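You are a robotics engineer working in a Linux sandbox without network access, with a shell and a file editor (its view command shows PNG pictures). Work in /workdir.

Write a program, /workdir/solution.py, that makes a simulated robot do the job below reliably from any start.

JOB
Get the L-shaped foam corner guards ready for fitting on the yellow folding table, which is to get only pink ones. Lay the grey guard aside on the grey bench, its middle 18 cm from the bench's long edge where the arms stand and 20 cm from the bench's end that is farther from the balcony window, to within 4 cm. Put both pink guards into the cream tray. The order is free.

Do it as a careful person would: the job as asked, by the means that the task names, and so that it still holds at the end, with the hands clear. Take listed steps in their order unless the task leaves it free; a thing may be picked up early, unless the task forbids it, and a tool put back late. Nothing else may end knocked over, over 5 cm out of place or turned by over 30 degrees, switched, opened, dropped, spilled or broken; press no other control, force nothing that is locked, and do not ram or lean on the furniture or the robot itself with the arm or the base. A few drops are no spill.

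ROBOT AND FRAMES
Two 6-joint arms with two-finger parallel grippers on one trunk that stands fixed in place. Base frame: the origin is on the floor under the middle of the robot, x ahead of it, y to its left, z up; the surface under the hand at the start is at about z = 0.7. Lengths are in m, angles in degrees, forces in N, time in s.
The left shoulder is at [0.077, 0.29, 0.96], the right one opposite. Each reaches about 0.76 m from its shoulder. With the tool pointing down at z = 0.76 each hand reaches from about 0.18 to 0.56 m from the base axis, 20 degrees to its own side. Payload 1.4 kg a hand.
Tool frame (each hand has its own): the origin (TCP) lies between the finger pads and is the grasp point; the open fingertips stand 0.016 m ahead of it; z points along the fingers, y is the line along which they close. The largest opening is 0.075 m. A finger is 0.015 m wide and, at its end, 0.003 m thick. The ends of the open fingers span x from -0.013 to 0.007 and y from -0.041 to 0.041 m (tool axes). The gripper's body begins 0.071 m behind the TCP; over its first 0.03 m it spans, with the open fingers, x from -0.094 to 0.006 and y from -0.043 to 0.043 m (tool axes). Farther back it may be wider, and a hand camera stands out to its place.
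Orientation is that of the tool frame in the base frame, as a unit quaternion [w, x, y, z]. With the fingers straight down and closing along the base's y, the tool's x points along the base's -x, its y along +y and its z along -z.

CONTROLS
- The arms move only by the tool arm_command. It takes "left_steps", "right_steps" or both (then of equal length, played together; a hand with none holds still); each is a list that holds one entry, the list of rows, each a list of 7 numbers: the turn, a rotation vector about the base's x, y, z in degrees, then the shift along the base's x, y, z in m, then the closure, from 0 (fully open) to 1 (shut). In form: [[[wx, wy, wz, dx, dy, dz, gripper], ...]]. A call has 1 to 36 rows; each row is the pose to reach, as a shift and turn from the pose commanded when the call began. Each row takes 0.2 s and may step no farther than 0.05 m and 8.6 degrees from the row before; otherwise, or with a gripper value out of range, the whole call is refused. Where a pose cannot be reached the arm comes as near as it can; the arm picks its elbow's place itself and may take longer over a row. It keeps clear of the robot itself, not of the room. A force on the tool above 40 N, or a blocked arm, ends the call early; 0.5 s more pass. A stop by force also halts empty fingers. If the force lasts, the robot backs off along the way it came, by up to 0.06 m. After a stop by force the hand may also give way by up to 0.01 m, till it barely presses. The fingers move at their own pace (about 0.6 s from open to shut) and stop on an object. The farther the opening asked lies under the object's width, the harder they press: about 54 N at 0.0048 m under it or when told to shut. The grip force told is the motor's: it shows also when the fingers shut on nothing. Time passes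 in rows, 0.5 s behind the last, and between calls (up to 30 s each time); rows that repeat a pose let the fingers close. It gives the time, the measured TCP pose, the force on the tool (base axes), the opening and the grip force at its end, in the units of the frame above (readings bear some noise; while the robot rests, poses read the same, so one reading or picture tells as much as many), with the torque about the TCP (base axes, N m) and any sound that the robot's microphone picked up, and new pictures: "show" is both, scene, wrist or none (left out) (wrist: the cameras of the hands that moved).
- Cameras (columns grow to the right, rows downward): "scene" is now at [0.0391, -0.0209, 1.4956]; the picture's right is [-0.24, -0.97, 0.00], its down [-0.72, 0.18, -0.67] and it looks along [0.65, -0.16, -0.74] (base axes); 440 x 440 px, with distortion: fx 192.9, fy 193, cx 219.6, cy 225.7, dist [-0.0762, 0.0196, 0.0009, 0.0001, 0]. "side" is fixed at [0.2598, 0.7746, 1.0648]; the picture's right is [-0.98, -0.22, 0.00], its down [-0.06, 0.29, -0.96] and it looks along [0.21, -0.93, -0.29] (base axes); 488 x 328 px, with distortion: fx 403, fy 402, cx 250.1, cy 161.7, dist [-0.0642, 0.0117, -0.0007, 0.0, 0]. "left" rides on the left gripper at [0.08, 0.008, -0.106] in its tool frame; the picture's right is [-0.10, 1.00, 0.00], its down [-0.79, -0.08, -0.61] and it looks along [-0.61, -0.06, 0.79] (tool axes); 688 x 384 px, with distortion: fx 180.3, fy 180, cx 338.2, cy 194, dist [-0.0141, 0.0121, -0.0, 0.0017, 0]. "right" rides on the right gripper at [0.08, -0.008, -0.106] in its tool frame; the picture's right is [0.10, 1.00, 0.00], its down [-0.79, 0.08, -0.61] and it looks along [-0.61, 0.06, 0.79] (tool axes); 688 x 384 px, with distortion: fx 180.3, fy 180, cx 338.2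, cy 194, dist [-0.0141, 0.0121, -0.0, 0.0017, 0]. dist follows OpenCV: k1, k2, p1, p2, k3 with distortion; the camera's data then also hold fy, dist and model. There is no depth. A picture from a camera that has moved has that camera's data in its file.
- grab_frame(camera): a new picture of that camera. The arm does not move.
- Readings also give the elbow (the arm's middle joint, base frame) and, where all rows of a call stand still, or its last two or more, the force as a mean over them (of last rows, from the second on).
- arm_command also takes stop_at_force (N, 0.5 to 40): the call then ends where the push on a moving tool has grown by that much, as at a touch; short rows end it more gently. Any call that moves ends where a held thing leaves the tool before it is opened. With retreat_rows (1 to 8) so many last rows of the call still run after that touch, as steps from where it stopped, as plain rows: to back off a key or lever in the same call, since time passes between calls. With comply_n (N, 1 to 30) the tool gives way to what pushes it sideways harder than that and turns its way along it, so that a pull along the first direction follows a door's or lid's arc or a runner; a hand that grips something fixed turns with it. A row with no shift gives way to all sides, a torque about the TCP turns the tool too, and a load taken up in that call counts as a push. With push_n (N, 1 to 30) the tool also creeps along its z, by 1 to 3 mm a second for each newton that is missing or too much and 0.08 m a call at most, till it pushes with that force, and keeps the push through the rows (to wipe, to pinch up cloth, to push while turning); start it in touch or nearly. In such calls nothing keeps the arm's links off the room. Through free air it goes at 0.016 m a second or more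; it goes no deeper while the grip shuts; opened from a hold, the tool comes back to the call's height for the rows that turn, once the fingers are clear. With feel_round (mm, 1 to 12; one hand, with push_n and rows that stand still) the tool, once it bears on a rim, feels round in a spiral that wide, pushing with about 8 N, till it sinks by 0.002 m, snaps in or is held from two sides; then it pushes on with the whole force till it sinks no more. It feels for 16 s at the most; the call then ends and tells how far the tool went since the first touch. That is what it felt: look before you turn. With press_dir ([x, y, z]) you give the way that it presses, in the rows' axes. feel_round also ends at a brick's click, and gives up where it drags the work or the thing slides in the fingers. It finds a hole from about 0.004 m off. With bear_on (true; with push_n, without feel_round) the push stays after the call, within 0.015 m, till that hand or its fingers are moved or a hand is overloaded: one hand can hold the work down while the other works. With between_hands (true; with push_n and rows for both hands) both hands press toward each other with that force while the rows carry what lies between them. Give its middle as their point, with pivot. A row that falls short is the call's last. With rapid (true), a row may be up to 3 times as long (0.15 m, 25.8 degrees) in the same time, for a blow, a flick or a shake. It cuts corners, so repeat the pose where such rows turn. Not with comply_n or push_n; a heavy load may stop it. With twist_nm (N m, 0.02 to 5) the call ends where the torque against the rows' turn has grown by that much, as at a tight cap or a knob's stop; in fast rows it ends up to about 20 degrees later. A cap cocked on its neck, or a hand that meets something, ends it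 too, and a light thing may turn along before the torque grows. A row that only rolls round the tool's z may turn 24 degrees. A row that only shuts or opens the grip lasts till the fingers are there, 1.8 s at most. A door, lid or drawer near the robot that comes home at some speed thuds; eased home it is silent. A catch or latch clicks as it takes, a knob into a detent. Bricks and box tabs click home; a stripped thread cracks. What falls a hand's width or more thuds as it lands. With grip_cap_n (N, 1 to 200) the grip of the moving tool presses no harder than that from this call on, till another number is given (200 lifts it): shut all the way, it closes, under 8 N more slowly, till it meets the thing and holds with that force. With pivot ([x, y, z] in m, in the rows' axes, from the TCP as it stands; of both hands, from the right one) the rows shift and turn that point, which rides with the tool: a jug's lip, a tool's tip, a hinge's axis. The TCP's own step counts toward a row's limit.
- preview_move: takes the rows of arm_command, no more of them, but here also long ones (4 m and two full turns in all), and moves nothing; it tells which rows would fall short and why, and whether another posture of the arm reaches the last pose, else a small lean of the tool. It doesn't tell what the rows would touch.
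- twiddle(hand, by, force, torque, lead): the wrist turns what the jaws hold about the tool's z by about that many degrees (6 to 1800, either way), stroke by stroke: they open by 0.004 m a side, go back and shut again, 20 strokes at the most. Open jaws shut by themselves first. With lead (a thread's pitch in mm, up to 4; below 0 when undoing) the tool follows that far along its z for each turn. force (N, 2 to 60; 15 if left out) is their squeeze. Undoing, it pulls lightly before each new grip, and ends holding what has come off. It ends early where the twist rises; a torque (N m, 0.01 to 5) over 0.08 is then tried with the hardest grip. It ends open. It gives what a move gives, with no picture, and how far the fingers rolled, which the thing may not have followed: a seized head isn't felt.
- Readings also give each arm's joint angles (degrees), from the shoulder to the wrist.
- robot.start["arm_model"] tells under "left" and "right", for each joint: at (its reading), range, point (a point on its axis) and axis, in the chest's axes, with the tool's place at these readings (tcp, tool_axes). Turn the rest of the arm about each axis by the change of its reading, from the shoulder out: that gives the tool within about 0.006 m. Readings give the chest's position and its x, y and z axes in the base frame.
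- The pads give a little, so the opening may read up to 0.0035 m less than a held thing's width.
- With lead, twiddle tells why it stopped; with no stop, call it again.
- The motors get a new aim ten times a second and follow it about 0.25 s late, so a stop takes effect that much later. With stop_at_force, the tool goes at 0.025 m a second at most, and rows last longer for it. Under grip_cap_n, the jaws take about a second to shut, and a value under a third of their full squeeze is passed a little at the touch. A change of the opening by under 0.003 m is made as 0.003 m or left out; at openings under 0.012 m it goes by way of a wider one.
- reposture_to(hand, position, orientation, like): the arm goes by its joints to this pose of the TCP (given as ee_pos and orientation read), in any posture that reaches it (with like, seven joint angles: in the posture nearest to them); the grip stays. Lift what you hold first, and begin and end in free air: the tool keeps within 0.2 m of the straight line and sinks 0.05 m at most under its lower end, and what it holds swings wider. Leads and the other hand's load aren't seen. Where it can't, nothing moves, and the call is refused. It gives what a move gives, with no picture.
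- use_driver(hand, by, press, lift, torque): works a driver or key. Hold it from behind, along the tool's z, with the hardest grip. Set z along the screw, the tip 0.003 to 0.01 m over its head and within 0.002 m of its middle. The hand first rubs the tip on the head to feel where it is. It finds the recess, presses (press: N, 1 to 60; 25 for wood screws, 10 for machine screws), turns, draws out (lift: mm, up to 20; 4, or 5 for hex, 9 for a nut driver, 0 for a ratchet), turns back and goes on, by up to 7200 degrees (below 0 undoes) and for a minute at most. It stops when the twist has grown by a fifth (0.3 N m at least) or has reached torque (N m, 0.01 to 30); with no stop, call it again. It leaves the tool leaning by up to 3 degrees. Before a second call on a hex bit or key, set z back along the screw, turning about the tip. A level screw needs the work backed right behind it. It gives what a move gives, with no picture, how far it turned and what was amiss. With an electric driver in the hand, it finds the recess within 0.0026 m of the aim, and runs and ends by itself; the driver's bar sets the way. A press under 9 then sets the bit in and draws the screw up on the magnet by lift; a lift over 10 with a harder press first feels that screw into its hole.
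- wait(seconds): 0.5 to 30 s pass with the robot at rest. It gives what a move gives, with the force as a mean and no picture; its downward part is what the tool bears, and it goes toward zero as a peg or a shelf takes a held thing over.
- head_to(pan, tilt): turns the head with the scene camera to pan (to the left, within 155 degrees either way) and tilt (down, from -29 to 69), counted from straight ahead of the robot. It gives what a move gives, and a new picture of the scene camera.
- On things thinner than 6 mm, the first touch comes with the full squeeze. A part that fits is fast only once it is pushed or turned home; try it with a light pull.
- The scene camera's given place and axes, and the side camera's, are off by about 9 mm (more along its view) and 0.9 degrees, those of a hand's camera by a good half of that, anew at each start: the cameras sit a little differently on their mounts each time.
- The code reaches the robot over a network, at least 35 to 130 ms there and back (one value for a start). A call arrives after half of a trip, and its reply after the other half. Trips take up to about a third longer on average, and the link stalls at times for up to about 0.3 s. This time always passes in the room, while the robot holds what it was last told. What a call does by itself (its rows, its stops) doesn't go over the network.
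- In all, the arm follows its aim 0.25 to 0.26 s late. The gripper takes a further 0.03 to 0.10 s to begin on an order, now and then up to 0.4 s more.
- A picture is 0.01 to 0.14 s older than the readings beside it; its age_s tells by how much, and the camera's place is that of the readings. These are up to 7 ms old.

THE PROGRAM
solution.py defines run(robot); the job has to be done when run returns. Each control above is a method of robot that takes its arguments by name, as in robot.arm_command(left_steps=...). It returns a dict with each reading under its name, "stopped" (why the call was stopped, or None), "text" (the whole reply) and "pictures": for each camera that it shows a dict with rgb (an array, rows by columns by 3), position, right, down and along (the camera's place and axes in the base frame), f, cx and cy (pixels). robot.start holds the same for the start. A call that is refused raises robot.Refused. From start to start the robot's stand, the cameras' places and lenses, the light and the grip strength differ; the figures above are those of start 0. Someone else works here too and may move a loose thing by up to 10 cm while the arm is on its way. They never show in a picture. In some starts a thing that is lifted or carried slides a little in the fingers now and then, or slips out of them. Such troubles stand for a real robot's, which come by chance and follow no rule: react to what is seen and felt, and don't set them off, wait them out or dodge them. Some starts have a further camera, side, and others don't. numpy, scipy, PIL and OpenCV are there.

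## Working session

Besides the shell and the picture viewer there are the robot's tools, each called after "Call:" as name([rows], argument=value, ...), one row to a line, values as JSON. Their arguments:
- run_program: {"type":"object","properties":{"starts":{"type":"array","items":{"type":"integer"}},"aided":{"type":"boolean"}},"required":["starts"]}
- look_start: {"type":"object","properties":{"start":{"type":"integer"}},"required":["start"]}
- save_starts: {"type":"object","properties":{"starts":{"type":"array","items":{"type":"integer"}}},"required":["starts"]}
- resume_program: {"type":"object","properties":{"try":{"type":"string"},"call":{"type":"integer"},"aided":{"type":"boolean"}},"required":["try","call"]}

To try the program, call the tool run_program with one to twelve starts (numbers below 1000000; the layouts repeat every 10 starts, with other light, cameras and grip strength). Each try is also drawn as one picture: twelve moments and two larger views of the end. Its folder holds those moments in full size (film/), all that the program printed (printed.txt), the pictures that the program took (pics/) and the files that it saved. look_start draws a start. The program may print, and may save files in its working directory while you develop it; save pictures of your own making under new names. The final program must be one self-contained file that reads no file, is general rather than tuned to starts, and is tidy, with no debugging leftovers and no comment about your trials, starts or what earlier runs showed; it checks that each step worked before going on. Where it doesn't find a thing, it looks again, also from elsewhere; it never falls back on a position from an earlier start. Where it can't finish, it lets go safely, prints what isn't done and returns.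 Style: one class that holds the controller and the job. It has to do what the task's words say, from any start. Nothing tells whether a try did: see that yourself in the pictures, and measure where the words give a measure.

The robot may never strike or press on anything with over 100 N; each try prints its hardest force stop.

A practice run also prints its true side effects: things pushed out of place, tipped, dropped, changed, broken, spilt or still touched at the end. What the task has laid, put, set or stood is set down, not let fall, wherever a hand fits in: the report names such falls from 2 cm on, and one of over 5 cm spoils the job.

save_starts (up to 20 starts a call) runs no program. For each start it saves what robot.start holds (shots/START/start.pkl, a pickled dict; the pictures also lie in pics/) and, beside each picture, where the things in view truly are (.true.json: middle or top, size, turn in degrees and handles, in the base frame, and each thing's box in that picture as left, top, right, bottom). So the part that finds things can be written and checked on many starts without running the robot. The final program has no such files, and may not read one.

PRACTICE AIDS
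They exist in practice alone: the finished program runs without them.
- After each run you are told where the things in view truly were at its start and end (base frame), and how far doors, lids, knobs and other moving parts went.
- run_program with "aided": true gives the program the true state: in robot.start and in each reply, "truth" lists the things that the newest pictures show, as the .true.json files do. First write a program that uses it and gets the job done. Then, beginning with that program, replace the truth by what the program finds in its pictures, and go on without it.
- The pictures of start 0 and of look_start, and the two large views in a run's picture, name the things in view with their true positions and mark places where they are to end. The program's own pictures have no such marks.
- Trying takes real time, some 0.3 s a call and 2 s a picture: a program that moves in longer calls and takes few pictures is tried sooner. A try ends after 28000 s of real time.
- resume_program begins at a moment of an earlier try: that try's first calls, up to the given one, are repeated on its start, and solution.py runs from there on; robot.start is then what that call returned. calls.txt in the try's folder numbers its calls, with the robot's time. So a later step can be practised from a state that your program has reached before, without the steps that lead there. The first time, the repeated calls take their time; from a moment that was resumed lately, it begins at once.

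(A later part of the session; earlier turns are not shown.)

```bash
cd /workdir && sed -n 1,420p dev/core.py
```

```text
"""Lay the grey corner guard aside on the bench and put both pink guards into the tray.

The head camera finds the window, the bench, the tray and the guards by their colours and outlines. One
guard is moved at a time, guided by the hand's camera, and the bench is looked over again after each move.
A pose is (x, y, turn) in the base frame; a guard at turn 0 opens toward +x.
"""
from contextlib import suppress

import cv2
import numpy as np
from scipy import ndimage
from scipy.spatial.transform import Rotation

UP = np.array([0.0, 0.0, 1.0])
TOP = 0.70

# Sizes of the things. SECTION is the cut through a guard's leg, as (inward, up).
BENCH = np.array([0.29, 1.21])
TRAY, RIM = np.array([0.17, 0.19]), 0.035
APEX, BEVEL, LEG, WIDE, TALL = -0.0392, 0.0097, 0.0657, 0.0348, 0.034
SECTION = np.array([[34.8, 27.2], [27, 34], [17.2, 33.6], [9.3, 30.7], [2.8, 25.3],
                    [0, 17], [1, 7.6], [7.5, 0.2], [17.2, 0], [22.4, 8]]) / 1000

# The grey guard's place, from the bench's near edge and from its end that is farther from the window.
ASIDE = np.array([0.18, 0.20])
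ASIDE_TOLERANCE = 0.028

# The hand in tool axes; a finger's y counts from its pad.
FINGERTIP = np.array([[8, 0.4, 16], [8, 3.4, 16], [-2, 0.4, 16], [9, 0.4, -12], [9, 7.4, -12], [-25, 0.4, -12]]) / 1000
FINGER = np.vstack([FINGERTIP, [[x, y, -0.057] for x in (-0.05, 0.02) for y in (0, 0.028)]])
PALM = np.array([[x, y, z] for x in (-0.094, 0.02) for y in (-0.06, 0.06) for z in (-0.09, -0.06)])

# A guard is held across one leg. A grip is (hand, leg, flip, lean); the lean from upright is in degrees.
GRIP_AT, GRIP_HEIGHT, GRIP_FORCE = np.array([0.0106, 0.0252]), 0.025, 9
FULL_OPEN, PICK_OPEN, DROP_OPEN, PINCH, HELD = 0.075, 0.066, 0.046, 0.013, (0.008, 0.042)
LEAN_COST = {10: 0.012, 15: 0.008, 20: 0.003, 25: 0, 30: 0, 35: 0.03, 40: 0.05}

# Lifts above the grip: to carry over the rim, to carry in the open, to stay over the rim, to take a guard by its top.
CARRY, CARRY_LOW, OVER_RIM, SHALLOW = 0.065, 0.035, 0.031, 0.011

# Colour mixes, and for each kind of outline the mix that is higher inside and the weight of plain shading.
LIGHT, RED, YELLOW = np.array([1, 1, 1]) / 3, np.array([1, -1, 0]), np.array([0, 1, -1])
CONTRAST = {"pink": (2 * RED, 0.2), "grey in tray": (-3 * YELLOW, 0.5), "grey": (0.4 * LIGHT, 0.6),
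            "tray": (4 * YELLOW + 0.4 * LIGHT, 0.2), "fingers": (-LIGHT, 0)}
HEAD_VIEWS = [(-8, 55), (-25, 50), (10, 50), (-8, 42), (-8, 66)]
HAND_VIEWS = [("right", -0.2), ("right", -0.4), ("left", 0.0), ("left", 0.2)]
AROUND = np.radians(np.arange(0, 360, 15))

# How many moves are made at the most, and how many may fail in a row before another guard goes first.
ROUNDS, PATIENCE = 40, 6


class GuardSorter:
    def __init__(self, robot):
        self.robot = robot
        self.reading = robot.start
        self.aim = {hand: self.tool(hand) for hand in ("left", "right")}
        self.gap = {hand: FULL_OPEN for hand in self.aim}
        self.arms = {hand: self.arm_geometry(robot.start, hand) for hand in self.aim}
        self.mount = {}
        self.head_offset = np.zeros(3)
        self.window = self.bench = self.tray = self.grey = self.slipped = None
        self.pinks = []
        self.grips = [(hand, leg, flip, lean) for hand in self.arms for leg in (1, -1) for flip in (0, 1) for lean in LEAN_COST]
        self.failed = []
        self.guard_shape = [
            np.c_[self.on_leg(leg, np.r_[np.maximum(SECTION[:, 0], BEVEL), np.full(len(SECTION), LEG)], np.tile(SECTION[:, 0], 2)),
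                  np.tile(SECTION[:, 1], 2)] for leg in (1, -1)]
        self.guard_outline = np.vstack([
            self.on_leg(leg, [0.006, 0.026, 0.046, LEG, LEG, LEG], [0, 0, 0, 0, WIDE / 2, WIDE]) for leg in (1, -1)])

    # Geometry on the bench

    @staticmethod
    def to_world(pose, points):
        pose = np.asarray(pose)
        c, s = np.cos(pose[..., 2, None]), np.sin(pose[..., 2, None])
        x, y = points[..., 0], points[..., 1]
        return np.stack([pose[..., 0, None] + c * x - s * y, pose[..., 1, None] + s * x + c * y], -1)

    @staticmethod
    def to_local(pose, points):
        c, s = np.cos(pose[2]), np.sin(pose[2])
        return (points - pose[:2]) @ np.array([[c, -s], [s, c]])

    @staticmethod
    def apart(first, second):
        return np.linalg.norm(first[..., :2] - second[..., :2], axis=-1)

    @staticmethod
    def turned(first, second):
        return np.abs(np.angle(np.exp(1j * (first[..., 2] - second[..., 2]))))

    @staticmethod
    def on_leg(leg, along, inward):
        along, inward = np.broadcast_arrays(along, inward)
        return np.stack([APEX + (along + inward) / np.sqrt(2), leg * (along - inward) / np.sqrt(2)], -1)

    @staticmethod
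    def box_shape(size, height):
        return [np.array([[x * size[0], y * size[1], z] for x in (-0.5, 0.5) for y in (-0.5, 0.5) for z in (0, height)])]

    def tipped_shape(self, over, tilt=0.0, way=0.0):
        """A guard's shape, upside down if over, tilted about the level axis at this heading, resting on the bench."""
        turn = Rotation.from_rotvec([tilt * np.cos(way), tilt * np.sin(way), 0]) * Rotation.from_rotvec([over * np.pi, 0, 0])
        points = turn.apply(np.vstack(self.guard_shape) - TALL / 2 * UP)
        return np.split(points - points[:, 2].min() * UP, 2)

    def stand(self, pose, points):
        return np.c_[self.to_world(pose, points), points[:, 2] + TOP]

    def box_distance(self, pose, size, points):
        beyond = np.abs(self.to_local(pose, points)) - np.asarray(size) / 2
        return np.linalg.norm(np.maximum(beyond, 0), axis=-1) + np.minimum(beyond.max(-1), 0)

    def guard_distance(self, pose, points):
        local = self.to_local(pose, points)
        legs = [np.r_[self.on_leg(leg, LEG / 2, WIDE / 2), leg * np.pi / 4] for leg in (1, -1)]
        return np.minimum(*[self.box_distance(leg, (LEG, WIDE), local) for leg in legs])

    def wall_distance(self, tray, poses, points):
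        """Distance of points from the tray's walls; negative beyond them, as seen from a guard at these poses."""
        return np.sign(self.box_distance(tray, TRAY, poses[..., None, :2])) * self.box_distance(tray, TRAY, points)

    def in_tray(self, pose):
        return self.box_distance(self.tray, TRAY, self.to_world(pose, self.guard_outline)).max() < 0.008

    def aside(self):
        return np.r_[self.to_world(self.bench, (ASIDE - BENCH / 2) * [[1, self.window]])[0], self.bench[2]]

    # Pictures

    @staticmethod
    def make_view(picture, shift):
        lens = np.array([[picture["f"], 0, picture["cx"]], [0, picture.get("fy", picture["f"]), picture["cy"]], [0, 0, 1]])
        rgb = cv2.undistort(picture["rgb"].astype(np.float32) + 6, lens, np.array(picture.get("dist", np.zeros(5)), float))
        seen = cv2.erode(np.uint8(rgb.min(2) > 5.9), np.ones((5, 5)), borderValue=0) > 0
        eye = np.array(picture["position"]) + shift
        axes = np.array([picture["right"], picture["down"], picture["along"]], float).T
        return dict(rgb=np.maximum(rgb, 6), seen=seen, lens=lens, eye=eye, axes=axes, pivot=eye)

    @staticmethod
    def project(view, points):
        local = (points - view["eye"]) @ view["axes"]
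        return (local / np.maximum(local[..., 2:], 1e-3)) @ view["lens"][:2].T

    @staticmethod
    def cast(view, points, height):
        eye = view["eye"]
        return eye[:2] + (points - eye)[:, :2] * ((height - eye[2]) / (points[:, 2:] - eye[2]))

    @staticmethod
    def sample(image, pixels):
        return cv2.remap(np.float32(image), np.float32(np.clip(pixels, -1e4, 1e4)), None, cv2.INTER_LINEAR)

    def flat_pixels(self, view, frame, xs, ys, height=TOP):
        """Pixels of a level grid, with its rows along ys and its columns along xs."""
        grid = np.stack(np.meshgrid(xs, ys), -1)
        return self.project(view, np.dstack([self.to_world(frame, grid), np.full(grid.shape[:2], height)]))

    def cover(self, view, parts, grow):
        mask = np.zeros(view["seen"].shape, np.uint8)
        for part in parts:
            corners = np.clip(self.project(view, part), -5000, 5000)
            cv2.fillConvexPoly(mask, cv2.convexHull(np.int32(np.round(corners))), 1)
        return cv2.dilate(mask, np.ones((2 * grow + 1,) * 2)) > 0

    def silhouette(self, view, shape, pose, grow):
        return self.cover(view, [self.stand(pose, part) for part in shape], grow)

    def add_features(self, view):
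        """Make maps in which each kind of thing stands out, with the bench's top as the neutral colour."""
        pixels = self.flat_pixels(view, self.bench, *np.linspace(-0.45, 0.45, 60) * BENCH[:, None])
        shown = self.sample(view["seen"], pixels) > 0.99
        colours = self.sample(cv2.GaussianBlur(view["rgb"], (0, 0), 2), pixels)[shown] if shown.any() else view["rgb"][view["seen"]]
        tint = cv2.GaussianBlur(view["rgb"], (0, 0), 0.8) / np.median(colours, 0)
        tone = np.log(tint)
        view["features"] = {
            "pink": np.clip(np.minimum(tone @ RED, 0.7 * tint @ RED) / 0.1, 0, 2.2),
            "tray": np.clip(tint @ YELLOW / 0.05, -1, 3),
            "grey in tray": -tone @ YELLOW / 0.04,
            "grey": tone @ LIGHT / 0.15}
        view["pink"] = cv2.dilate(np.uint8(view["features"]["pink"] > 1.3), np.ones((3, 3))) > 0
        return view

    @staticmethod
    def masked(view, usable):
        return dict(view, seen=view["seen"] & usable)

    def without(self, view, guards):
        return self.masked(view, ~self.cover(view, [self.stand(guard, leg) for guard in guards for leg in self.guard_shape], 1))

    def search(self, view, shape, kind, frame, span, turns, cell=0.003):
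        """Find the pose near frame at which the shape stands out best from a band around it."""
        height = TOP + TALL / 2
        radius = int((np.linalg.norm(shape[0][:, :2], axis=1).max() + 0.06) / cell)
        count = np.int32(np.asarray(span) / cell)
        pixels = self.flat_pixels(view, frame, *[np.arange(-n - radius, n + radius + 1) * cell for n in count], height)
        weight, value = self.sample(view["seen"], pixels), self.sample(view["features"][kind], pixels)
        value -= np.sum(value * weight) / (weight.sum() + 1e-6)
        layers = weight, weight * value, weight * value ** 2
        best = -1.0, frame
        for turn in turns:
            inner = np.zeros((2 * radius + 1,) * 2, np.uint8)
            for part in shape:
                shadow = self.to_local(frame, self.cast(view, self.stand(frame + [0, 0, turn], part), height))
                cv2.fillConvexPoly(inner, cv2.convexHull(np.int32((shadow / cell + radius) * 16)), 1, shift=4)
            band = (cv2.distanceTransform(1 - inner, cv2.DIST_L2, 5) < 0.012 / cell) & (inner == 0)
            sums = np.array([[cv2.matchTemplate(layer, np.float32(region / max(region.sum(), 1)), cv2.TM_CCORR)
                              for region in (inner, band)] for layer in layers])
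            share = np.maximum(sums[0], 1e-3)
            mean = sums[1] / share
            scatter = np.maximum(sums[2] / share - mean ** 2, 0).sum(0)
            step = mean[0] - mean[1]
            score = step / np.sqrt(step ** 2 + 2 * scatter + 1) * np.minimum(share[0] / 0.6, 1) * np.minimum(share[1] / 0.35, 1)
            row, column = np.unravel_index(score.argmax(), score.shape)
            if score[row, column] > best[0]:
                place = self.to_world(frame, (np.array([[column, row]]) - count) * cell)[0]
                best = float(score[row, column]), np.r_[place, frame[2] + turn]
        return best

    def contour(self, view, shape, pose):
        """Points and tangents, in the shape's own frame, along its outline as the camera sees it."""
        shadows = [np.float32(self.cast(view, self.stand(pose, part), TOP)) for part in shape]
        points, tangents = [], []
        for index, part in enumerate(shape):
            corners = cv2.convexHull(shadows[index], returnPoints=False).ravel()
            loop = part[np.r_[corners, corners[0]]]
            lengths = np.linalg.norm(np.diff(loop, axis=0), axis=1) + 1e-9
            ends = np.cumsum(lengths)
            marks = (np.arange(80) + 0.5) / 80 * ends[-1]
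            side = np.searchsorted(ends, marks)
            along = (loop[side + 1] - loop[side]) / lengths[side, None]
            spots = loop[side + 1] - along * (ends[side] - marks)[:, None]
            keep = np.ones(len(spots), bool)
            for other in shadows[:index] + shadows[index + 1:]:
                hull = cv2.convexHull(other)
                keep &= [cv2.pointPolygonTest(hull, spot, True) < -0.001 for spot in self.cast(view, self.stand(pose, spots), TOP).tolist()]
            points.append(spots[keep])
            tangents.append(along[keep])
        return np.vstack(points), np.vstack(tangents)

    def edges(self, view, points, ahead, mix, shade, reach):
        """Look across an outline for its edges: their pixels, normals, trust and which are in sight."""
        pixels = self.project(view, points)
        along = self.project(view, ahead) - pixels
        along /= np.linalg.norm(along, axis=1, keepdims=True) + 1e-9
        normal = along[:, ::-1] * [-1, 1]
        offsets = np.arange(-reach - 2, reach + 2.1, 0.5)
        line = pixels[:, None] + offsets[:, None] * normal[:, None]
        colours = np.mean([self.sample(view["rgb"], line + k * along[:, None]) for k in range(-2, 3)], 0)
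        slope = -2 * ndimage.gaussian_filter1d(colours, 1.6, axis=1, order=1, mode="nearest") / (colours.mean(1, keepdims=True) + 1)
        seen = self.sample(view["seen"], line) > 0.99
        strength = seen * (np.maximum((slope * mix[..., None, :]).sum(-1), 0) + shade * np.abs(slope @ LIGHT))
        peak = 4 + (strength * (1 - 0.5 * (offsets / (reach + 2)) ** 2))[:, 4:-4].argmax(1)
        before, top, after = (strength[np.arange(len(peak)), peak + k] for k in (-1, 0, 1))
        shift = np.clip(0.5 * (before - after) / (before - 2 * top + after - 1e-9), -1, 1)
        shown = seen[:, np.abs(offsets) <= 2].all(1)
        trust = np.clip(top / 0.06, 0, 1) * (top >= np.maximum(before, after)) * shown
        return pixels + (offsets[peak] + 0.5 * shift)[:, None] * normal, normal, trust, shown

    def placed(self, view, pose, points, change):
        """The points of a thing at pose after a change: (x, y, turn) of the thing, (rise, roll, pitch) of the bench."""
        change = np.atleast_2d(change)
        spots = np.dstack([self.to_world(pose + change[:, :3], points), points[:, 2] + TOP + change[:, 3:4]])
        tilts = Rotation.from_rotvec(np.c_[change[:, 4:], np.zeros(len(change))]).as_matrix()
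        return view["pivot"] + (spots - view["pivot"]) @ tilts.transpose(0, 2, 1)

    def fit(self, view, pose, outline, spread, reach, change=np.zeros(6)):
        """Fit a change (see placed) of about the size of spread to the edges within reach pixels.

        Returns the share of the outline that lies on edges, the pose and the levelled view.
        """
        spread = np.asarray(spread) + 1e-7
        state = change / spread
        for reach in np.round(np.linspace(reach, 2, 5)):
            points, tangents, mix, shade = outline(pose + (state * spread)[:3])
            spots, ahead = (self.placed(view, pose, points + k * tangents, state * spread)[0] for k in (0, 1e-4))
            found, normal, trust, shown = self.edges(view, spots, ahead, mix, shade, reach)
            for _ in range(4):
                nudged = (state + 1e-3 * np.eye(7, 6, -1)) * spread
                misses = ((self.project(view, self.placed(view, pose, points, nudged)) - found) * normal).sum(2)
                miss, slopes = misses[0], (misses[1:] - misses[0]) * 1e3
                weight = trust / (1 + (miss / (0.25 * reach + 0.3)) ** 2) * 25 / max(shown.sum(), 25)
                state = state - np.linalg.solve(slopes * weight @ slopes.T + np.eye(6), slopes @ (weight * miss) + state)
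        quality = np.sum(trust * (np.abs(miss) < 1.5)) / max(shown.sum(), 0.4 * len(points))
        change = state * spread
        back = Rotation.from_rotvec([*change[4:], 0]).inv().as_matrix()
        eye = view["pivot"] + back @ (view["eye"] - view["pivot"]) - change[3] * UP
        return quality, pose + change[:3], dict(view, eye=eye, axes=back @ view["axes"], rise=change[3])

    def scan(self, view, pose, outline, spread):
        """Like fit, but from the likeliest of many changes, drawn ever closer round the best so far."""
        tone = np.log(cv2.GaussianBlur(view["rgb"], (0, 0), 1.0))
        points, tangents, mix, shade = (part[::2] if np.ndim(part) and len(part) > 3 else part for part in outline(pose))
        random = np.random.default_rng(0)
        best = np.zeros((1, 6))
        for scale, width in ((1, 6), (0.25, 5), (0.12, 4), (0.06, 3)):
            changes = np.vstack([best, best[random.integers(len(best), size=4000)] + scale * random.normal(size=(4000, 6)) * spread])
            pixels, ahead = (self.project(view, self.placed(view, pose, points + k * tangents, changes)) for k in (0, 1e-4))
            across = (ahead - pixels)[..., ::-1] * [-1, 1]
            across *= width / (np.linalg.norm(across, axis=2, keepdims=True) + 1e-9)
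            step = self.sample(tone, pixels - across) - self.sample(tone, pixels + across)
            strength = np.minimum((np.maximum((step * mix).sum(2), 0) + shade * np.abs(step @ LIGHT)) / 0.25, 1)
            seen = self.sample(view["seen"], pixels)
            score = (strength * seen).sum(1) / np.maximum(seen.sum(1), 0.4 * len(points))
            score -= 0.004 * ((changes / (np.asarray(spread) + 1e-7)) ** 2).sum(1)
            best = changes[np.argsort(-score)[:40]]
        return max((self.fit(view, pose, outline, spread, 8, change) for change in best[::8]), key=lambda fit: fit[0])

    def outline(self, view, shape, kind):
        return lambda pose: (*self.contour(view, shape, pose), *CONTRAST[kind])

    # Looking around

    def find_window(self):
        """The window's side, 1 for left and -1 for right: above eye level a wall is plain, a window full of upright edges."""
        def busyness(side):
            self.reading = self.robot.head_to(pan=90 * side, tilt=0)
            picture = self.reading["pictures"]["scene"]
            tone = np.log(cv2.GaussianBlur(np.float32(picture["rgb"][..., 2]), (0, 0), 1.5) + 6)
            return np.abs(np.diff(tone[int(picture["cy"] - 0.3 * picture["f"]):int(picture["cy"])])).mean()
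        return max((1, -1), key=busyness)

    def find_bench_corner(self, view, cell=0.004):
        """The bench's near right corner: the floor is yellower than its top, the cloth behind it lighter."""
        tone = np.log(cv2.GaussianBlur(view["rgb"], (0, 0), 0.8))
        yellow, light = tone @ YELLOW, tone @ LIGHT
        xs, ys, width = np.arange(0.1, 1.0, cell), np.arange(-0.95, 0.45, cell), int(round(BENCH[0] / cell))
        options = []
        for turn in np.radians(np.arange(-30, 31)):
            pixels = self.flat_pixels(view, [0, 0, turn], xs, ys[ys > -0.4][::3])
            tones, seen = self.sample(np.dstack([yellow, light]), pixels), self.sample(view["seen"], pixels) > 0.99
            step = (tones[:, 3:] - tones[:, :-3]) * (seen[:, 3:] & seen[:, :-3])[..., None]
            near, far = np.clip(step / [-0.06, 0.3], -1, 1).mean(0).T
            score = ndimage.maximum_filter1d(near, 7)[:-width] + far[width:]
            options.append((score.max(), turn, score.argmax() + 2))
        _, turn, edge = max(options)
        pixels = self.flat_pixels(view, [0, 0, turn], xs[edge + 3:edge + width - 3], ys)
        lanes = np.array([lane.mean(1) for lane in np.array_split(self.sample(yellow, pixels), 8, axis=1)])
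        steps = sum(ndimage.correlate1d(lanes, np.r_[np.ones(n), 0, -np.ones(n)] / n, axis=1, mode="nearest") for n in (5, 30))
        seen = ndimage.minimum_filter1d(self.sample(view["seen"], pixels).min(1), 61)
        end = (np.sort(steps, 0)[:2].mean(0) * seen).argmax()
        return np.r_[self.to_world([0, 0, turn], np.array([[xs[edge], ys[end]]]))[0], turn]

    @staticmethod
    def bench_outline(_pose):
        corners = np.array([[-1, 1, 0], [-1, -1, 0], [1, -1, 0], [1, 1, 0]]) * np.r_[BENCH / 2, 0]
        sides = zip(corners, np.roll(corners, -1, 0), (70, 35, 70, 20), (LIGHT, -3 * YELLOW, -LIGHT, -LIGHT))
        rows = [(start + share * (end - start), end - start, mix)
                for start, end, count, mix in sides for share in np.linspace(0.04, 0.96, count)]
        return *(np.array(column) for column in zip(*rows)), 0

    def spot(self, view, shape, kind, frame, span, turns):
        """Search a whole region for a thing: how well it stands out, and its pose."""
        score, pose = self.search(view, shape, kind, frame, span, turns)
        quality, pose, _ = self.fit(view, pose, self.outline(view, shape, kind), (0.03, 0.03, 0.3, 0, 0, 0), 2)
        return min(score, quality + 0.15), pose

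    def find_things(self, quality, bench, view):
        """Add what a view, levelled on the bench's outline, shows to the things that are still missing."""
        if quality < 0.55:
            return
        if self.bench is None:
            self.bench = bench
        view = self.add_features(dict(view, eye=view["eye"] + (self.bench - bench) * [1, 1, 0]))
        bench = np.r_[self.bench[:2], bench[2]]
        dull, tray_shape = self.masked(view, ~view["pink"]), self.box_shape(TRAY, RIM)
        if self.tray is None:
            score, tray = self.spot(dull, tray_shape, "tray", bench, (0.1, 0.5), np.radians(np.arange(-90, 90, 6)))
            if score < 0.55:
                return
            self.tray = tray
        while len(self.pinks) < 2:
            score, pink = self.spot(self.without(view, self.pinks), self.guard_shape, "pink", bench, BENCH / 2 + 0.02, AROUND)
            if score < 0.45 or any(self.apart(pink, other) < 0.025 for other in self.pinks):
                break
            self.pinks.append(pink)
        inside = self.masked(dull, self.silhouette(view, tray_shape, self.tray, 0))
        outside = self.masked(dull, self.silhouette(view, self.box_shape(BENCH - 0.015, 0), bench, 0)
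                              & ~self.silhouette(view, tray_shape, self.tray, 2))
        for shape in map(self.tipped_shape, (0, 1)):
            if self.grey is None:
                score, grey = max(self.spot(inside, shape, "grey in tray", self.tray, TRAY / 2 - 0.015, AROUND),
                                  self.spot(outside, shape, "grey", bench, BENCH / 2, AROUND), key=lambda found: found[0])
                self.grey = grey if score > 0.55 else None

    def look_with_head(self, pan, tilt):
        self.reading = self.robot.head_to(pan=pan, tilt=tilt)
        view = self.make_view(self.reading["pictures"]["scene"], self.head_offset)
        corner = self.find_bench_corner(view)
        bench = np.r_[self.to_world(corner, BENCH[None] / 2)[0], corner[2]]
        self.find_things(*self.fit(view, bench, self.bench_outline, (0.03, 0.03, 0.1, 0.012, 0.012, 0.012), 5))

    def look_with_hand(self, hand, along):
        """Look from a hand at the stretch of the bench below it."""
        stretch = np.r_[self.to_world(self.bench, np.array([[0, along]]))[0], self.bench[2]]
        place = self.stand(stretch, np.array([[-0.04, 0, 0.2]]))[0]
        self.move(hand, [(place, self.tool_axes(stretch[2], 30))], 0.045, show="wrist")
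        quality, bench, view = self.scan(self.hand_view(hand), self.bench, self.bench_outline, (0.008, 0.008, 0.04, 0.006, 0.04, 0.04))
        self.find_things(quality, bench, self.masked(view, self.silhouette(view, self.box_shape((BENCH[0], 0.4), 0.05), stretch, 0)))
        self.park(hand)

    def survey(self):
        """With both hands out of the way, find everything afresh, from other viewpoints while something is missing."""
        for hand in self.arms:
            self.park(hand)
        self.bench = self.tray = self.grey = None
        self.pinks = []
        for pan, tilt in HEAD_VIEWS:
            if len(self.guards()) < 3:
                self.look_with_head(pan, tilt)
        for hand, along in HAND_VIEWS:
            if len(self.guards()) < 3 and self.bench is not None:
                self.look_with_hand(hand, along)

    # The hand cameras

    def calibrate(self, hand):
        """Find how the camera sits on the hand, from its own fingertips seen against the light cloth."""
```

```bash
cd /workdir && sed -n 420,665p dev/core.py
```

```text
        """Find how the camera sits on the hand, from its own fingertips seen against the light cloth."""
        side = 1 if hand == "left" else -1
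        self.gap[hand] = PICK_OPEN
        self.mount[hand] = np.zeros(3)
        for back, heading in ((0.05, 0.1), (0.02, -0.1)):
            place = np.array([self.bench[0] - back, side * 0.1, TOP + 0.2])
            self.move(hand, [(place, self.tool_axes(-side * heading, 30))], 0.045, show="wrist")
            place, axes = self.tool(hand)
            view = self.make_view(self.reading["pictures"][hand], 0)
            upright, origin = np.array([1, -1, -1]), (TOP + FINGERTIP[0, 2]) * UP
            view.update(eye=(view["eye"] - place) @ axes * upright + origin, axes=(axes * upright).T @ view["axes"])
            shape = [finger * upright + origin - TOP * UP for finger in self.finger_pair(hand, FINGERTIP)]
            quality, pose, view = self.scan(view, np.zeros(3), self.outline(view, shape, "fingers"), (0.006, 0.006, 0, 0.007, 0, 0))
            if quality > 0.5:
                self.mount[hand] = -np.r_[pose[:2], view["rise"]] * upright
                return

    def finger_pair(self, hand, finger):
        finger = finger + [0, self.reading[hand + "_opening"] / 2, 0]
        return [finger, finger * [1, -1, 1]]

    def hand_view(self, hand):
        place, axes = self.tool(hand)
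        view = dict(self.make_view(self.reading["pictures"][hand], axes @ self.mount.get(hand, np.zeros(3))), pivot=place)
        return self.masked(view, ~self.cover(view, [place + part @ axes.T for part in self.finger_pair(hand, FINGER) + [PALM]], 4))

    def unhidden_outline(self, view, shape, kind, guess, tray):
        """Like outline, less what the tray's walls hide of a guard that lies at guess."""
        def outline(pose):
            points, tangents = self.contour(view, shape, pose)
            room = self.wall_distance(tray, guess, self.cast(view, self.stand(np.r_[guess[:2], pose[2]], points), TOP + RIM))
            keep = room >= min(0.003, np.median(room))
            return points[keep], tangents[keep], *CONTRAST[kind]
        return outline

    def sight_guard(self, hand, kind, guess, doubt, others, shift=0):
        """The pose of a guard lying flat and the rise of its grip, as this hand has to aim at them, or None."""
        view = self.without(self.hand_view(hand), [other + shift for other in others])
        outlines = [self.unhidden_outline(view, self.tipped_shape(over), kind, guess, self.tray + shift) for over in (0, 1)]
        fits = [(*self.scan(view, guess, outlines[over], (doubt, doubt, 10 * doubt, 0.006, 0.04, 0.04)), over) for over in (0, 1)]
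        quality, pose, view, over = max(fits, key=lambda fit: fit[0])
        return (pose, view["rise"] - 0.004 * over) if quality > 0.55 else None

    def sight_leaning(self, hand, kind, guess, others):
        """Like sight_guard for a guard that leans on something: leg 1 is its upper leg, to be taken above the tray's rim."""
        view = self.add_features(self.without(self.hand_view(hand), others))
        shapes = [self.tipped_shape(over, tilt, way) for over in (0, 1) for tilt in np.radians([25, 55]) for way in AROUND[::3]]
        found = [(*self.search(view, shape, kind, guess, (0.035, 0.035), AROUND), shape) for shape in shapes]
        fits = [(*self.scan(view, pose, self.outline(view, shape, kind), (0.004, 0.004, 0.1, 0.006, 0.04, 0.04)), shape)
                for _, pose, shape in sorted(found, key=lambda option: -option[0])[:6]]
        quality, pose, view, shape = max(fits, key=lambda fit: fit[0])
        if quality < 0.5:
            return None
        root, tip = max((self.stand(pose, leg).reshape(2, -1, 3).mean(1) for leg in shape), key=lambda ends: ends[1, 2])
        held, turn = 0.25 * root + 0.75 * tip, np.arctan2(tip[1] - root[1], tip[0] - root[0]) - np.pi / 4
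        place = held[:2] - self.to_world([0, 0, turn], GRIP_AT[None])[0]
        return np.r_[place, turn], view["rise"] + max(held[2] - TOP - TALL / 2, OVER_RIM)

    def sight_tray(self, hand, guess, held, others):
        """The tray's pose as this hand has to aim at it while it holds a guard, or None if it is not near the guess."""
        view = self.without(self.hand_view(hand), others)
        lifted = self.tool(hand)[0][2] - TOP - GRIP_HEIGHT
        view = self.masked(view, ~self.silhouette(view, [part + lifted * UP for part in self.guard_shape], held, 8))
        outline = self.outline(view, self.box_shape(TRAY, RIM), "tray")
        fits = [self.scan(view, guess + [x, y, 0], outline, (0.01, 0.01, 0.04, 0.005, 0.04, 0.04))
                for x in (0, -0.055, 0.055) for y in (0, -0.055, 0.055)]
        quality, pose, _ = fits[0]
        rival = max((fit[0] for fit in fits if self.apart(fit[1], pose) > 0.02), default=0)
        return pose if quality > max(0.6, rival) and self.apart(pose, guess) < 0.03 else None

    # Reach

    @staticmethod
    def arm_geometry(start, hand):
        model = start["arm_model"][hand]
        point, axis = np.array(model["point"]) + start["chest position"], np.array(model["axis"])
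        wrist = point[5] + axis[5] * ((point[6] - point[5]) @ axis[5])
        fore, link = point[4] - point[3], wrist - point[4]
        bend = np.arccos(fore @ link / np.linalg.norm(fore) / np.linalg.norm(link))
        return dict(
            base=np.r_[point[0, :2], point[1, 2]], shoulder=np.linalg.norm(point[1, :2] - point[0, :2]),
            upper=np.linalg.norm(point[3] - point[1]), fore=np.linalg.norm(fore), link=np.linalg.norm(link),
            wrist=np.array(model["tool_axes"]) @ (wrist - start["chest position"] - model["tcp"]),
            bend=bend + np.radians(model["range"][4][1] - model["at"][4]), roll=np.radians(model["range"][6][1]))

    @staticmethod
    def tool_axes(heading, lean):
        heading, lean = np.broadcast_arrays(heading, np.radians(lean))
        ahead = np.stack([np.cos(heading), np.sin(heading), np.zeros(heading.shape)], -1)
        c, s = np.cos(lean)[..., None], np.sin(lean)[..., None]
        return np.stack([-c * ahead - s * UP, np.cross(UP, ahead), s * ahead - c * UP], -1)

    def grip_pose(self, pose, grip, lift=0):
        _, leg, flip, lean = grip
        xy = self.to_world(pose, (GRIP_AT * [1, leg])[None])[..., 0, :]
        place = np.concatenate([xy, np.full(xy.shape[:-1] + (1,), TOP + GRIP_HEIGHT + lift)], -1)
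        return place, self.tool_axes(pose[..., 2] + leg * np.pi / 4 + flip * np.pi, lean)

    def reach_margin(self, hand, place, axes):
        """How far, in metres or their like, the arm stays from its full stretch and its wrist's limits."""
        arm = self.arms[hand]
        wrist = place + axes @ arm["wrist"] - arm["base"]
        radius = np.linalg.norm(wrist[..., :2], axis=-1)
        out = wrist * [1, 1, 0] / radius[..., None]
        pitch = np.arctan2(axes[..., 2, 2], (axes[..., 2] * out).sum(-1))
        ahead = radius - arm["shoulder"] - arm["link"] * np.cos(pitch)
        rise = wrist[..., 2] - arm["link"] * np.sin(pitch)
        span = np.hypot(ahead, rise)
        corner = np.arccos(np.clip((span ** 2 + arm["fore"] ** 2 - arm["upper"] ** 2) / (2 * span * arm["fore"]), -1, 1))
        bend = np.arctan2(rise, ahead) - corner - pitch
        side = np.cross(UP, out)
        roll = np.arctan2((axes[..., 0] * side).sum(-1), (axes[..., 1] * side).sum(-1))
        return np.minimum.reduce([arm["upper"] + arm["fore"] - 0.006 - span, span - 0.2,
                                  0.15 * (arm["bend"] - bend), 0.1 * (arm["roll"] - np.abs(roll))])

    def grip_margin(self, pose, grip):
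        return np.minimum(*[self.reach_margin(grip[0], *self.grip_pose(pose, grip, lift)) for lift in (0, CARRY)])

    # Planning

    def clearance(self, poses, points, others):
        spots = self.to_world(poses, points)
        gaps = [self.wall_distance(self.tray, poses, spots)] + [self.guard_distance(other, spots) for other in others]
        return np.minimum.reduce(gaps).min(-1)

    def pose_grid(self, frame, xs, ys, turns=24):
        grid = np.stack(np.meshgrid(xs, ys, np.arange(turns) * 2 * np.pi / turns), -1).reshape(-1, 3)
        return np.c_[self.to_world(frame, grid[:, :2]), grid[:, 2] + frame[2]]

    def tray_spots(self, others):
        """Free poses in the tray and their merit; the first guard keeps to one side to leave room."""
        poses = self.pose_grid(self.tray, np.arange(-0.045, 0.046, 0.005), np.arange(-0.055, 0.056, 0.005))
        room = self.clearance(poses, self.guard_outline, others)
        keep = (self.box_distance(self.tray, TRAY, self.to_world(poses, self.guard_outline)).max(-1) < 0) & (room > 0.004)
        first = not any(self.in_tray(other) for other in others)
        merit = 4 * np.minimum(room, 0.015) + (0.6 * self.apart(poses, self.tray) if first else np.minimum(room, 0.03))
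        return poses[keep], merit[keep]

    def open_room(self, poses, others):
        """How far a guard at these poses keeps from the other guards and outside the tray."""
        outside = self.box_distance(self.tray, TRAY, self.to_world(poses, self.guard_outline)).min(-1)
        return np.minimum(self.clearance(poses, self.guard_outline, others), outside)

    def bench_spots(self, poses, others):
        inside = -self.box_distance(self.bench, BENCH, self.to_world(poses, self.guard_outline)).max(-1)
        room = np.minimum(self.open_room(poses, others), inside - 0.015)
        return poses[room > 0.005], room[room > 0.005]

    def relay_spots(self, guard, others):
        grid = self.pose_grid(self.bench, np.arange(-0.09, 0.091, 0.015), np.arange(-0.5, 0.5, 0.02), 12)
        poses, room = self.bench_spots(grid, others)
        return poses, np.minimum(room, 0.04) - 0.02 * self.apart(poses, guard)

    def aside_spots(self, others):
        offsets = np.arange(-0.025, 0.026, 0.005)
        poses, room = self.bench_spots(self.pose_grid(self.aside(), offsets, offsets), others)
        miss = self.apart(poses, self.aside())
        keep = miss < ASIDE_TOLERANCE - 0.002
        return poses[keep], 2 * (np.minimum(room, 0.015) - miss)[keep]

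    def finger_marks(self, grip, gap, depth=1.0):
        """Where the fingers stand round a guard, in its frame, with this share of their tapered ends let down."""
        place, axes = self.grip_pose(np.zeros(3), grip)
        finger = np.vstack([FINGERTIP[:3], FINGERTIP[:3] + depth * (FINGERTIP[3:] - FINGERTIP[:3])]) + [0, gap / 2, 0]
        return (place + np.vstack([finger, finger * [1, -1, 1]]) @ axes.T)[:, :2]

    def ease(self, poses, grip, gap, others):
        """Merit of a grip at these poses: reach to spare and room for the fingers."""
        room = self.clearance(poses, self.finger_marks(grip, gap), others)
        reach = self.grip_margin(poses, grip)
        return np.where(reach > 0, np.minimum(reach, 0.025) + 2 * np.minimum(room, 0.015), -np.inf)

    def pick_ease(self, poses, grip, others):
        cost = LEAN_COST[grip[3]] + 0.005 * grip[2] + 0.02 * self.failed[1:].count(grip[:2])
        return self.ease(poses, grip, PICK_OPEN, others) - cost

    def best_spot(self, spots, grip, guard, others):
        poses, merit = spots
        if not len(poses):
            return -np.inf, None
        turn = self.turned(poses, guard)
        score = np.where(turn < 1.9, merit + self.ease(poses, grip, DROP_OPEN, others) - 0.004 * turn, -np.inf)
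        return score.max(), poses[score.argmax()]

    def best_move(self, guard, spots, grips, others):
        """The best way to set a guard on one of the spots with a single grip, as (merit, grip, spot)."""
        moves = [(-np.inf, None, None)]
        for grip in grips:
            ease = self.pick_ease(guard, grip, others)
            if np.isfinite(ease):
                merit, spot = self.best_spot(spots, grip, guard, others)
                moves.append((ease + merit, grip, spot))
        return max(moves, key=lambda move: move[0])

    def plan(self, guard, spots, others):
        """A grip and where to set the guard down: on one of the spots, or on the way there for a better grip."""
        direct = self.best_move(guard, spots, self.grips, others)
        poses, merit = self.relay_spots(guard, others)
        onward = np.max([self.pick_ease(poses, grip, others) + self.best_spot(spots, grip, guard, others)[0] for grip in self.grips], 0)
        if direct[0] < onward.max() - 0.035:
            better = onward > direct[0] + 0.02
            relay = self.best_move(guard, (poses[better], (onward + merit)[better]), self.grips, others)
            if np.isfinite(relay[0]):
                return relay[1:]
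        return direct[1:]

    def route(self, guard, spot, others):
        """The two halves of a carry, as lists of (pose, lift).

        The guard goes high only to pass the rim or another guard, so that elsewhere a slip is no long fall.
        """
        poses = np.linspace(guard, np.r_[spot[:2], np.unwrap([guard[2], spot[2]])[1]], 60)
        tight = np.flatnonzero(self.open_room(poses, others) < 0.018)
        if not len(tight):
            return [(guard, CARRY_LOW)], [(spot, CARRY_LOW)]
        first, last = poses[tight[[0, -1]]]
        before = [(guard, CARRY_LOW), (first, CARRY_LOW)] if tight[0] > 0 else []
        after = [(last, CARRY_LOW), (spot, CARRY_LOW)] if tight[-1] < len(poses) - 1 else []
        return before + [(first, CARRY)], [(last, CARRY)] + after

    # Motion

    def tool(self, hand):
        w, x, y, z = self.reading[hand + "_orientation"]
        return np.array(self.reading[hand + "_ee_pos"]), Rotation.from_quat([x, y, z, w]).as_matrix()

    def move(self, hand, path, step, **options):
        """Go through the (place, axes) of path in steps of this length; False if the move was stopped."""
        stops = [self.aim[hand]]
        for place, axes in path:
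            start, facing = stops[-1]
            turn = Rotation.from_matrix(axes @ facing.T).as_rotvec()
            count = int(np.ceil(max(1, np.linalg.norm(place - start) / step, np.degrees(np.linalg.norm(turn)) / 7)))
            stops += [(start + share * (place - start), Rotation.from_rotvec(share * turn).as_matrix() @ facing)
                      for share in np.arange(1, count) / count] + [(place, axes)]
        return all(self.send(hand, stops[first:first + 35], **options) for first in range(1, len(stops), 35))

    def send(self, hand, stops, **options):
        origin, facing = self.aim[hand]
        rows = [[*Rotation.from_matrix(axes @ facing.T).as_rotvec(degrees=True), *(place - origin), 1 - self.gap[hand] / FULL_OPEN]
                for place, axes in stops + stops[-1:]]
        self.reading = self.robot.arm_command(**{hand + "_steps": [np.array(rows).tolist()]}, **options)
        self.aim[hand] = self.tool(hand) if self.reading["stopped"] else stops[-1]
        return not self.reading["stopped"]

    def settle(self, hand, place, axes, step=0.015, **options):
```

```bash
cd /workdir && sed -n 665,910p dev/core.py; cat dev/wrap.py
```

```text
    def settle(self, hand, place, axes, step=0.015, **options):
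        """Move so that the measured tool, which trails its command, comes to the place."""
        return self.move(hand, [(place + self.aim[hand][0] - self.tool(hand)[0], axes)], step, **options)

    def set_gap(self, hand, gap, **options):
        self.gap[hand] = gap
        self.move(hand, [self.aim[hand]] * 2, 1, **options)

    def park(self, hand):
        """Go straight up from among the things, opening wide over the rim so that none stays wedged, then to the robot's side."""
        side = 1 if hand == "left" else -1
        home = np.array([0.22, side * 0.55, TOP + 0.25])
        place, axes = self.aim[hand]
        if np.linalg.norm(place - home) < 0.01:
            return
        path = [(home, self.tool_axes(side * np.radians(55), 15))]
        if place[2] < TOP + 0.09:
            clear = np.r_[place[:2], max(place[2], TOP + 0.07)], axes
            self.move(hand, [clear], 0.02)
            self.gap[hand] = PICK_OPEN
            self.move(hand, [clear] * 3 + [(np.r_[place[:2], TOP + 0.1], axes)], 0.02)
        if place[2] < TOP + 0.13:
            path.insert(0, (np.r_[place[:2] + 0.12 * (self.arms[hand]["base"] - place)[:2], TOP + 0.14], axes))
        self.move(hand, path, 0.045)

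    # The job

    def holding(self, hand):
        lost = "left the tool" in (self.reading["stopped"] or "")
        return self.gap[hand] == 0 and not lost and HELD[0] < self.reading[hand + "_opening"] < HELD[1]

    def let_go(self, hand, gap):
        self.set_gap(hand, gap)
        if self.reading[hand + "_opening"] < gap - 0.006:
            self.set_gap(hand, gap)

    def hover(self, guard, grip):
        """Bring the open hand over a guard and take a picture."""
        hand = grip[0]
        self.gap[hand] = PICK_OPEN
        place, axes = self.grip_pose(guard, grip)
        back = (self.arms[hand]["base"] - place) * [1, 1, 0]
        back /= np.linalg.norm(back)
        return (self.move(hand, [(place + 0.12 * UP + 0.05 * back, axes)], 0.045)
                and self.move(hand, [(place + 0.08 * UP + 0.02 * back, axes)], 0.03, show="wrist"))

    def close_in(self, kind, guard, grip, others):
        """Come down over a guard, looking twice. Gives what sight_guard gives, or None if it is not where expected."""
        hand = grip[0]
        seen = self.sight_guard(hand, kind, guard, 0.018, others)
        if seen is None:
            return None
        pose, rise = seen
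        offset = self.head_offset + (pose - guard) * [1, 1, 0]
        if np.linalg.norm(offset) < 0.045:
            self.head_offset = offset
        if self.apart(pose, guard) > (0.045 if self.failed else 0.025) or self.turned(pose, guard) > 0.6:
            return None
        if self.grip_margin(pose, grip) < -0.004 or not self.settle(hand, *self.grip_pose(pose, grip, 0.038 + rise), show="wrist"):
            return None
        seen = self.sight_guard(hand, kind, pose, 0.006, others, (pose - guard) * [1, 1, 0])
        return seen if seen is not None and self.apart(seen[0], pose) < 0.015 else None

    def line_up(self, pose, grip, rise):
        """Come down to just over the rim in short steps, which take up the joints' friction; True if right above the grip."""
        for _ in range(3):
            for lift in (0.05, 0.04, 0.03, 0.02, 0.012, 0.004):
                place, axes = self.grip_pose(pose, grip, rise + OVER_RIM + lift)
                if not self.settle(grip[0], place, axes):
                    return False
            if self.apart(self.tool(grip[0])[0], place) < 0.0025:
                return True
        return False

    def pick(self, pose, grip, rise):
        """Lower the hand, correct its place once, and close it; it shuts fully only on something as thick as a guard."""
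        hand = grip[0]
        place, axes = self.grip_pose(pose, grip, rise)
        for overshoot in (0, 0.003):
            free = self.settle(hand, place + overshoot * UP, axes)
            miss = np.linalg.norm(self.tool(hand)[0] - place)
            if not (free and 0.004 < miss < 0.013):
                break
        if free and miss < 0.01:
            self.set_gap(hand, PINCH, grip_cap_n=GRIP_FORCE)
            if PINCH + 0.003 < self.reading[hand + "_opening"] < HELD[1]:
                self.gap[hand] = 0
            else:
                self.let_go(hand, PICK_OPEN)
        return self.holding(hand)

    def carry(self, way, grip, rise, shift=0, **options):
        """Take a guard through the (pose, lift) of way; True if it arrives in the fingers."""
        path = [self.grip_pose(pose + shift, grip, rise + lift) for pose, lift in way]
        return self.holding(grip[0]) and self.move(grip[0], path, 0.025, **options) and self.holding(grip[0])

    def set_down(self, pose, grip, rise):
        """Lower the guard in stages and let go; True if it stayed in the fingers all the way down.

        A guard that touches early turns in the fingers, which changes their opening; it is pushed no farther.
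        """
        hand = grip[0]
        level = TOP + GRIP_HEIGHT + rise
        for lift in (max(self.tool(hand)[0][2] - level - 0.025, 0), 0, 0):
            if not self.holding(hand):
                break
            width = self.reading[hand + "_opening"]
            self.settle(hand, *self.grip_pose(pose, grip, lift + rise))
            touched = lift == 0 and abs(self.reading[hand + "_opening"] - width) > 0.003
            if touched or self.tool(hand)[0][2] < level + 0.004:
                break
        arrived = self.holding(hand) and self.tool(hand)[0][2] < level + 0.016
        self.let_go(hand, DROP_OPEN)
        return arrived

    def aim_into_tray(self, hand, spot, shift, others):
        """Where to lower a guard held over its spot in the tray, or None if the tray has to be found anew."""
        tray = self.sight_tray(hand, self.tray + shift, spot + shift, [other + shift for other in others])
        if tray is None:
            return spot + shift if len(self.failed) > 1 else None
        return np.r_[self.to_world(tray, self.to_local(self.tray, spot[None, :2]))[0], spot[2] + tray[2] - self.tray[2]]

    def lay_flat(self, hand, kind, guess, others):
        """Lift a guard off whatever it leans on and lay it on the open bench."""
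        seen = self.sight_leaning(hand, kind, guess, others)
        if seen is None:
            return
        pose, rise = seen
        grips = [grip for grip in self.grips if grip[:2] == (hand, 1)]
        _, grip, spot = self.best_move(pose, self.relay_spots(pose, others), grips, others)
        if grip and self.hover(pose, grip) and self.settle(hand, *self.grip_pose(pose, grip, 0.038 + rise)) and self.pick(pose, grip, rise):
            carried = self.carry([(pose, CARRY)], grip, rise) and self.carry([(spot, CARRY)], grip, rise)
            self.set_down(spot if carried else pose, grip, 0.6 * rise)

    def pull_clear(self, guard, grip, rise, shift, others):
        """Take a crowded guard by its top, with a fingertip in the gap beside it, and draw it into the open."""
        marks, steps = self.finger_marks(grip, PICK_OPEN, 0.4), np.linspace(-1, 1, 31)
        entries, ends = (self.pose_grid(guard, span * steps, span * steps, 1) for span in (0.016, 0.03))
        play = max(self.clearance(guard, self.guard_outline, others), -0.005)
        room = np.minimum(self.clearance(entries, marks, others) - play, self.guard_distance(guard, self.to_world(entries, marks)).min(-1))
        best = np.argmax(np.minimum(room, 0.008) - 0.1 * self.apart(entries, guard))
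        merit = np.minimum(self.clearance(ends, self.guard_outline, others), 0.025) + self.ease(ends, grip, PICK_OPEN, others)
        merit -= 0.1 * self.apart(ends, guard) + np.maximum(self.box_distance(self.bench, BENCH, ends[:, :2]) + 0.05, 0)
        entry, way = entries[best] + shift, ends[merit.argmax()] - guard
        if room[best] > 0 and self.line_up(entry, grip, rise) and self.pick(entry, grip, rise + SHALLOW):
            for pose, lift in ((entry, 0.012), (entry + way, 0.012), (entry + way, 0.002)):
                if self.holding(grip[0]):
                    self.settle(grip[0], *self.grip_pose(pose, grip, rise + SHALLOW + lift), 0.01)
            self.let_go(grip[0], DROP_OPEN)

    def transfer(self, kind, guard, grip, spot, others):
        """Move one guard; True if it was set down on the spot. Whatever goes amiss, the hand ends empty."""
        hand = grip[0]
        if hand not in self.mount:
            self.calibrate(hand)
        if not self.hover(guard, grip):
            return False
        look = "grey in tray" if kind == "grey" and self.box_distance(self.tray, TRAY, guard[:2]) < 0.015 else kind
        seen = self.close_in(look, guard, grip, others)
        if seen is None:
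            if self.failed:
                self.lay_flat(hand, look, guard, others)
            return False
        pose, rise = seen
        shift, into_tray, target = (pose - guard) * [1, 1, 0], self.in_tray(spot), None
        room = self.clearance(pose - shift, self.finger_marks(grip, PICK_OPEN), others)
        if room < 0.006:
            self.pull_clear(pose - shift, grip, rise, shift, others)
            return False
        if not ((room > 0.012 or self.line_up(pose, grip, rise)) and self.pick(pose, grip, rise)):
            return False
        up, over = self.route(pose - shift, spot, others)
        if self.carry(up, grip, rise, shift) and self.carry(over, grip, rise, shift, show="wrist" if into_tray else "none"):
            target = self.aim_into_tray(hand, spot, shift, others) if into_tray else spot + shift
        if target is None:
            self.carry([(pose, CARRY)], grip, rise)
        self.slipped = None if self.set_down(pose if target is None else target, grip, rise) else (kind, others)
        return target is not None and not self.slipped

    def guards(self):
        return self.pinks + ([] if self.grey is None else [self.grey])

    def open_moves(self):
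        """The guards that are not in their places, as (kind, pose), the next to be moved first."""
        moves = [("pink", pink) for pink in sorted(self.pinks, key=lambda pink: self.apart(pink, self.tray)) if not self.in_tray(pink)]
        if self.grey is not None and self.apart(self.grey, self.aside()) > ASIDE_TOLERANCE:
            moves.insert(0, ("grey", self.grey))
        return moves

    def next_move(self):
        """Plan the next move. A guard that slipped is taken up again, wherever it fell, to be set down properly."""
        moves = self.open_moves()
        if len(self.failed) >= PATIENCE:
            moves.reverse()
        elif self.slipped:
            kind, untouched = self.slipped
            fallen = [guard for guard in self.guards() if (guard is self.grey) == (kind == "grey")]
            fallen.sort(key=lambda guard: -min((self.apart(guard, other) for other in untouched), default=0))
            moves = [(kind, guard) for guard in fallen[:1]] + [move for move in moves if not fallen or move[1] is not fallen[0]]
        for kind, guard in moves:
            others = [other for other in self.guards() if other is not guard]
            grip, spot = self.plan(guard, self.aside_spots(others) if kind == "grey" else self.tray_spots(others), others)
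            if grip:
                return kind, guard, grip, spot, others
        return None

    def work(self):
        self.window = self.find_window()
        self.survey()
        for _ in range(ROUNDS):
            move = None if self.tray is None else self.next_move()
            if move is None:
                break
            self.failed = [] if self.transfer(*move) else self.failed + [move[2][:2]]
            self.survey()

    def give_up(self):
        """Set down what a hand still holds, right below it, and draw the hands back."""
        for hand, (place, axes) in self.aim.items():
            if self.gap[hand] == 0:
                self.move(hand, [(np.r_[place[:2], TOP + GRIP_HEIGHT], axes)], 0.015)
                self.let_go(hand, DROP_OPEN)
            self.park(hand)

    def report(self):
        if self.tray is None:
            print("Not done: the bench or the tray was not found.")
            return
        problems = [f"the {kind} guard at {np.round(guard[:2], 2)} is not in its place" for kind, guard in self.open_moves()]
        problems += ["the grey guard was not found"] * (self.grey is None) + ["a pink guard was not found"] * (2 - len(self.pinks))
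        problems += ["a guard that slipped was not set down anew"] * bool(self.slipped)
        print("Not done: " + "; ".join(problems) + "." if problems else "Done: the grey guard lies aside and both pink guards are in the tray.")

    def run(self):
        try:
            self.work()
        except (self.robot.Refused, ValueError, cv2.error) as error:
            print("Stopped early:", error)
            with suppress(self.robot.Refused):
                self.give_up()
        self.report()


def run(robot):
    GuardSorter(robot).run()


# ---- development wrapper ----
import pickle, sys, time as _time
_log = []
_dbg = None


def _p(*a):
    print(*a, file=_dbg, flush=True)


class _Robot:
    def __init__(self, robot):
        self._r = robot
        self.start = robot.start
        self.Refused = robot.Refused

    def __getattr__(self, name):
        def call(**kw):
            stack = []
            f = sys._getframe(1)
            while f and len(stack) < 6:
                if f.f_code.co_name not in ("<genexpr>", "send", "move", "call", "wrapped", "run", "settle"): stack.append(f.f_code.co_name)
                f = f.f_back
            r = getattr(self._r, name)(**kw)
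            tag = "/".join(stack[:2])
            _log.append((tag, dict(r), None))
            for h in ("left", "right"):
                if h + "_steps" in kw:
                    _p(f"{len(_log):3d} {r['t']:6.1f} {tag:22s}{h:6s}", np.round(r[h + "_ee_pos"], 4), r[h + "_force"], r[h + "_opening"], r[h + "_grip_force"], r["stopped"] or "")
            if name != "arm_command": _p(f"{len(_log):3d} {r['t']:6.1f} {name}", kw)
            extra = [l for l in r["text"].split("\n") if not l.startswith(("t:", "left_", "right_", "chest", "head", "truth")) and "joints allow" not in l]
            if extra: _p("     TEXT", [e[:150] for e in extra])
            if "truth" in r and name == "head_to":
                for t in r["truth"]:
                    if "guard" in t["name"] and "yaw" in t: _p("      truth", t["name"], t.get("centre"), round(t["yaw"] + 90, 1), t["tilt"])
            return r
        return call


def _fmt(x):
    if isinstance(x, np.ndarray) and x.shape == (3,): return f"[{x[0]:.4f} {x[1]:.4f} {np.degrees(x[2]):.1f}]"
    if isinstance(x, (tuple, list)): return "(" + ", ".join(_fmt(y) for y in x) + ")"
    if isinstance(x, dict): return f"rise {1000 * x['rise']:.1f}" if "rise" in x else "{}"
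    if isinstance(x, (float, np.floating)): return f"{x:.3f}"
    return str(x)


def _trace(name, show=lambda self, a, r: _fmt(r)):
    inner = getattr(GuardSorter, name)

    def wrapped(self, *a, **k):
        state = dict(bench=self.bench, tray=self.tray, grey=self.grey, pinks=list(self.pinks), mount=dict(self.mount), offset=self.head_offset, n=len(_log))
        r = inner(self, *a, **k)
        if name in ("sight_guard", "sight_tray", "transfer", "survey"): _events.append((name, state, a, r))
        _p("      >", name, show(self, a, r))
        return r
    setattr(GuardSorter, name, wrapped)


_events = []


def run(robot):
    global _dbg
    _dbg = open("debug.txt", "w")
    _trace("scan")
    _trace("find_window")
    _trace("spot", lambda s, a, r: a[2] + " " + _fmt(r))
    _trace("sight_guard", lambda s, a, r: "guess " + _fmt(a[2]) + " -> " + _fmt(r))
    _trace("sight_tray", lambda s, a, r: "guess " + _fmt(a[1]) + " -> " + _fmt(r))
    _trace("sight_leaning", lambda s, a, r: "guess " + _fmt(a[2]) + " -> " + _fmt(r))
    _trace("pull_clear", lambda s, a, r: _fmt(a[0]))
    _trace("line_up", lambda s, a, r: f"{r} aim {np.round(s.grip_pose(a[0], a[1], a[2])[0], 4)}")
    _trace("pick", lambda s, a, r: f"{r} aim {np.round(s.grip_pose(a[0], a[1], a[2])[0], 4)}")
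    _trace("calibrate", lambda s, a, r: np.round(s.mount[a[0]] * 1000, 1))
    _trace("next_move", lambda s, a, r: _fmt(r and r[:4]))
    _trace("transfer", lambda s, a, r: f"slipped {bool(s.slipped)}")
    _trace("survey", lambda s, a, r: f"bench {_fmt(s.bench)} tray {_fmt(s.tray)} grey {_fmt(s.grey)} pinks {_fmt(s.pinks)} offset {np.round(s.head_offset * 1000)}")
    try:
        GuardSorter(_Robot(robot)).run()
    finally:
        pickle.dump([("start", dict(robot.start), None)] + _log, open("log.pkl", "wb"))
        pickle.dump(_events, open("events.pkl", "wb"))
```

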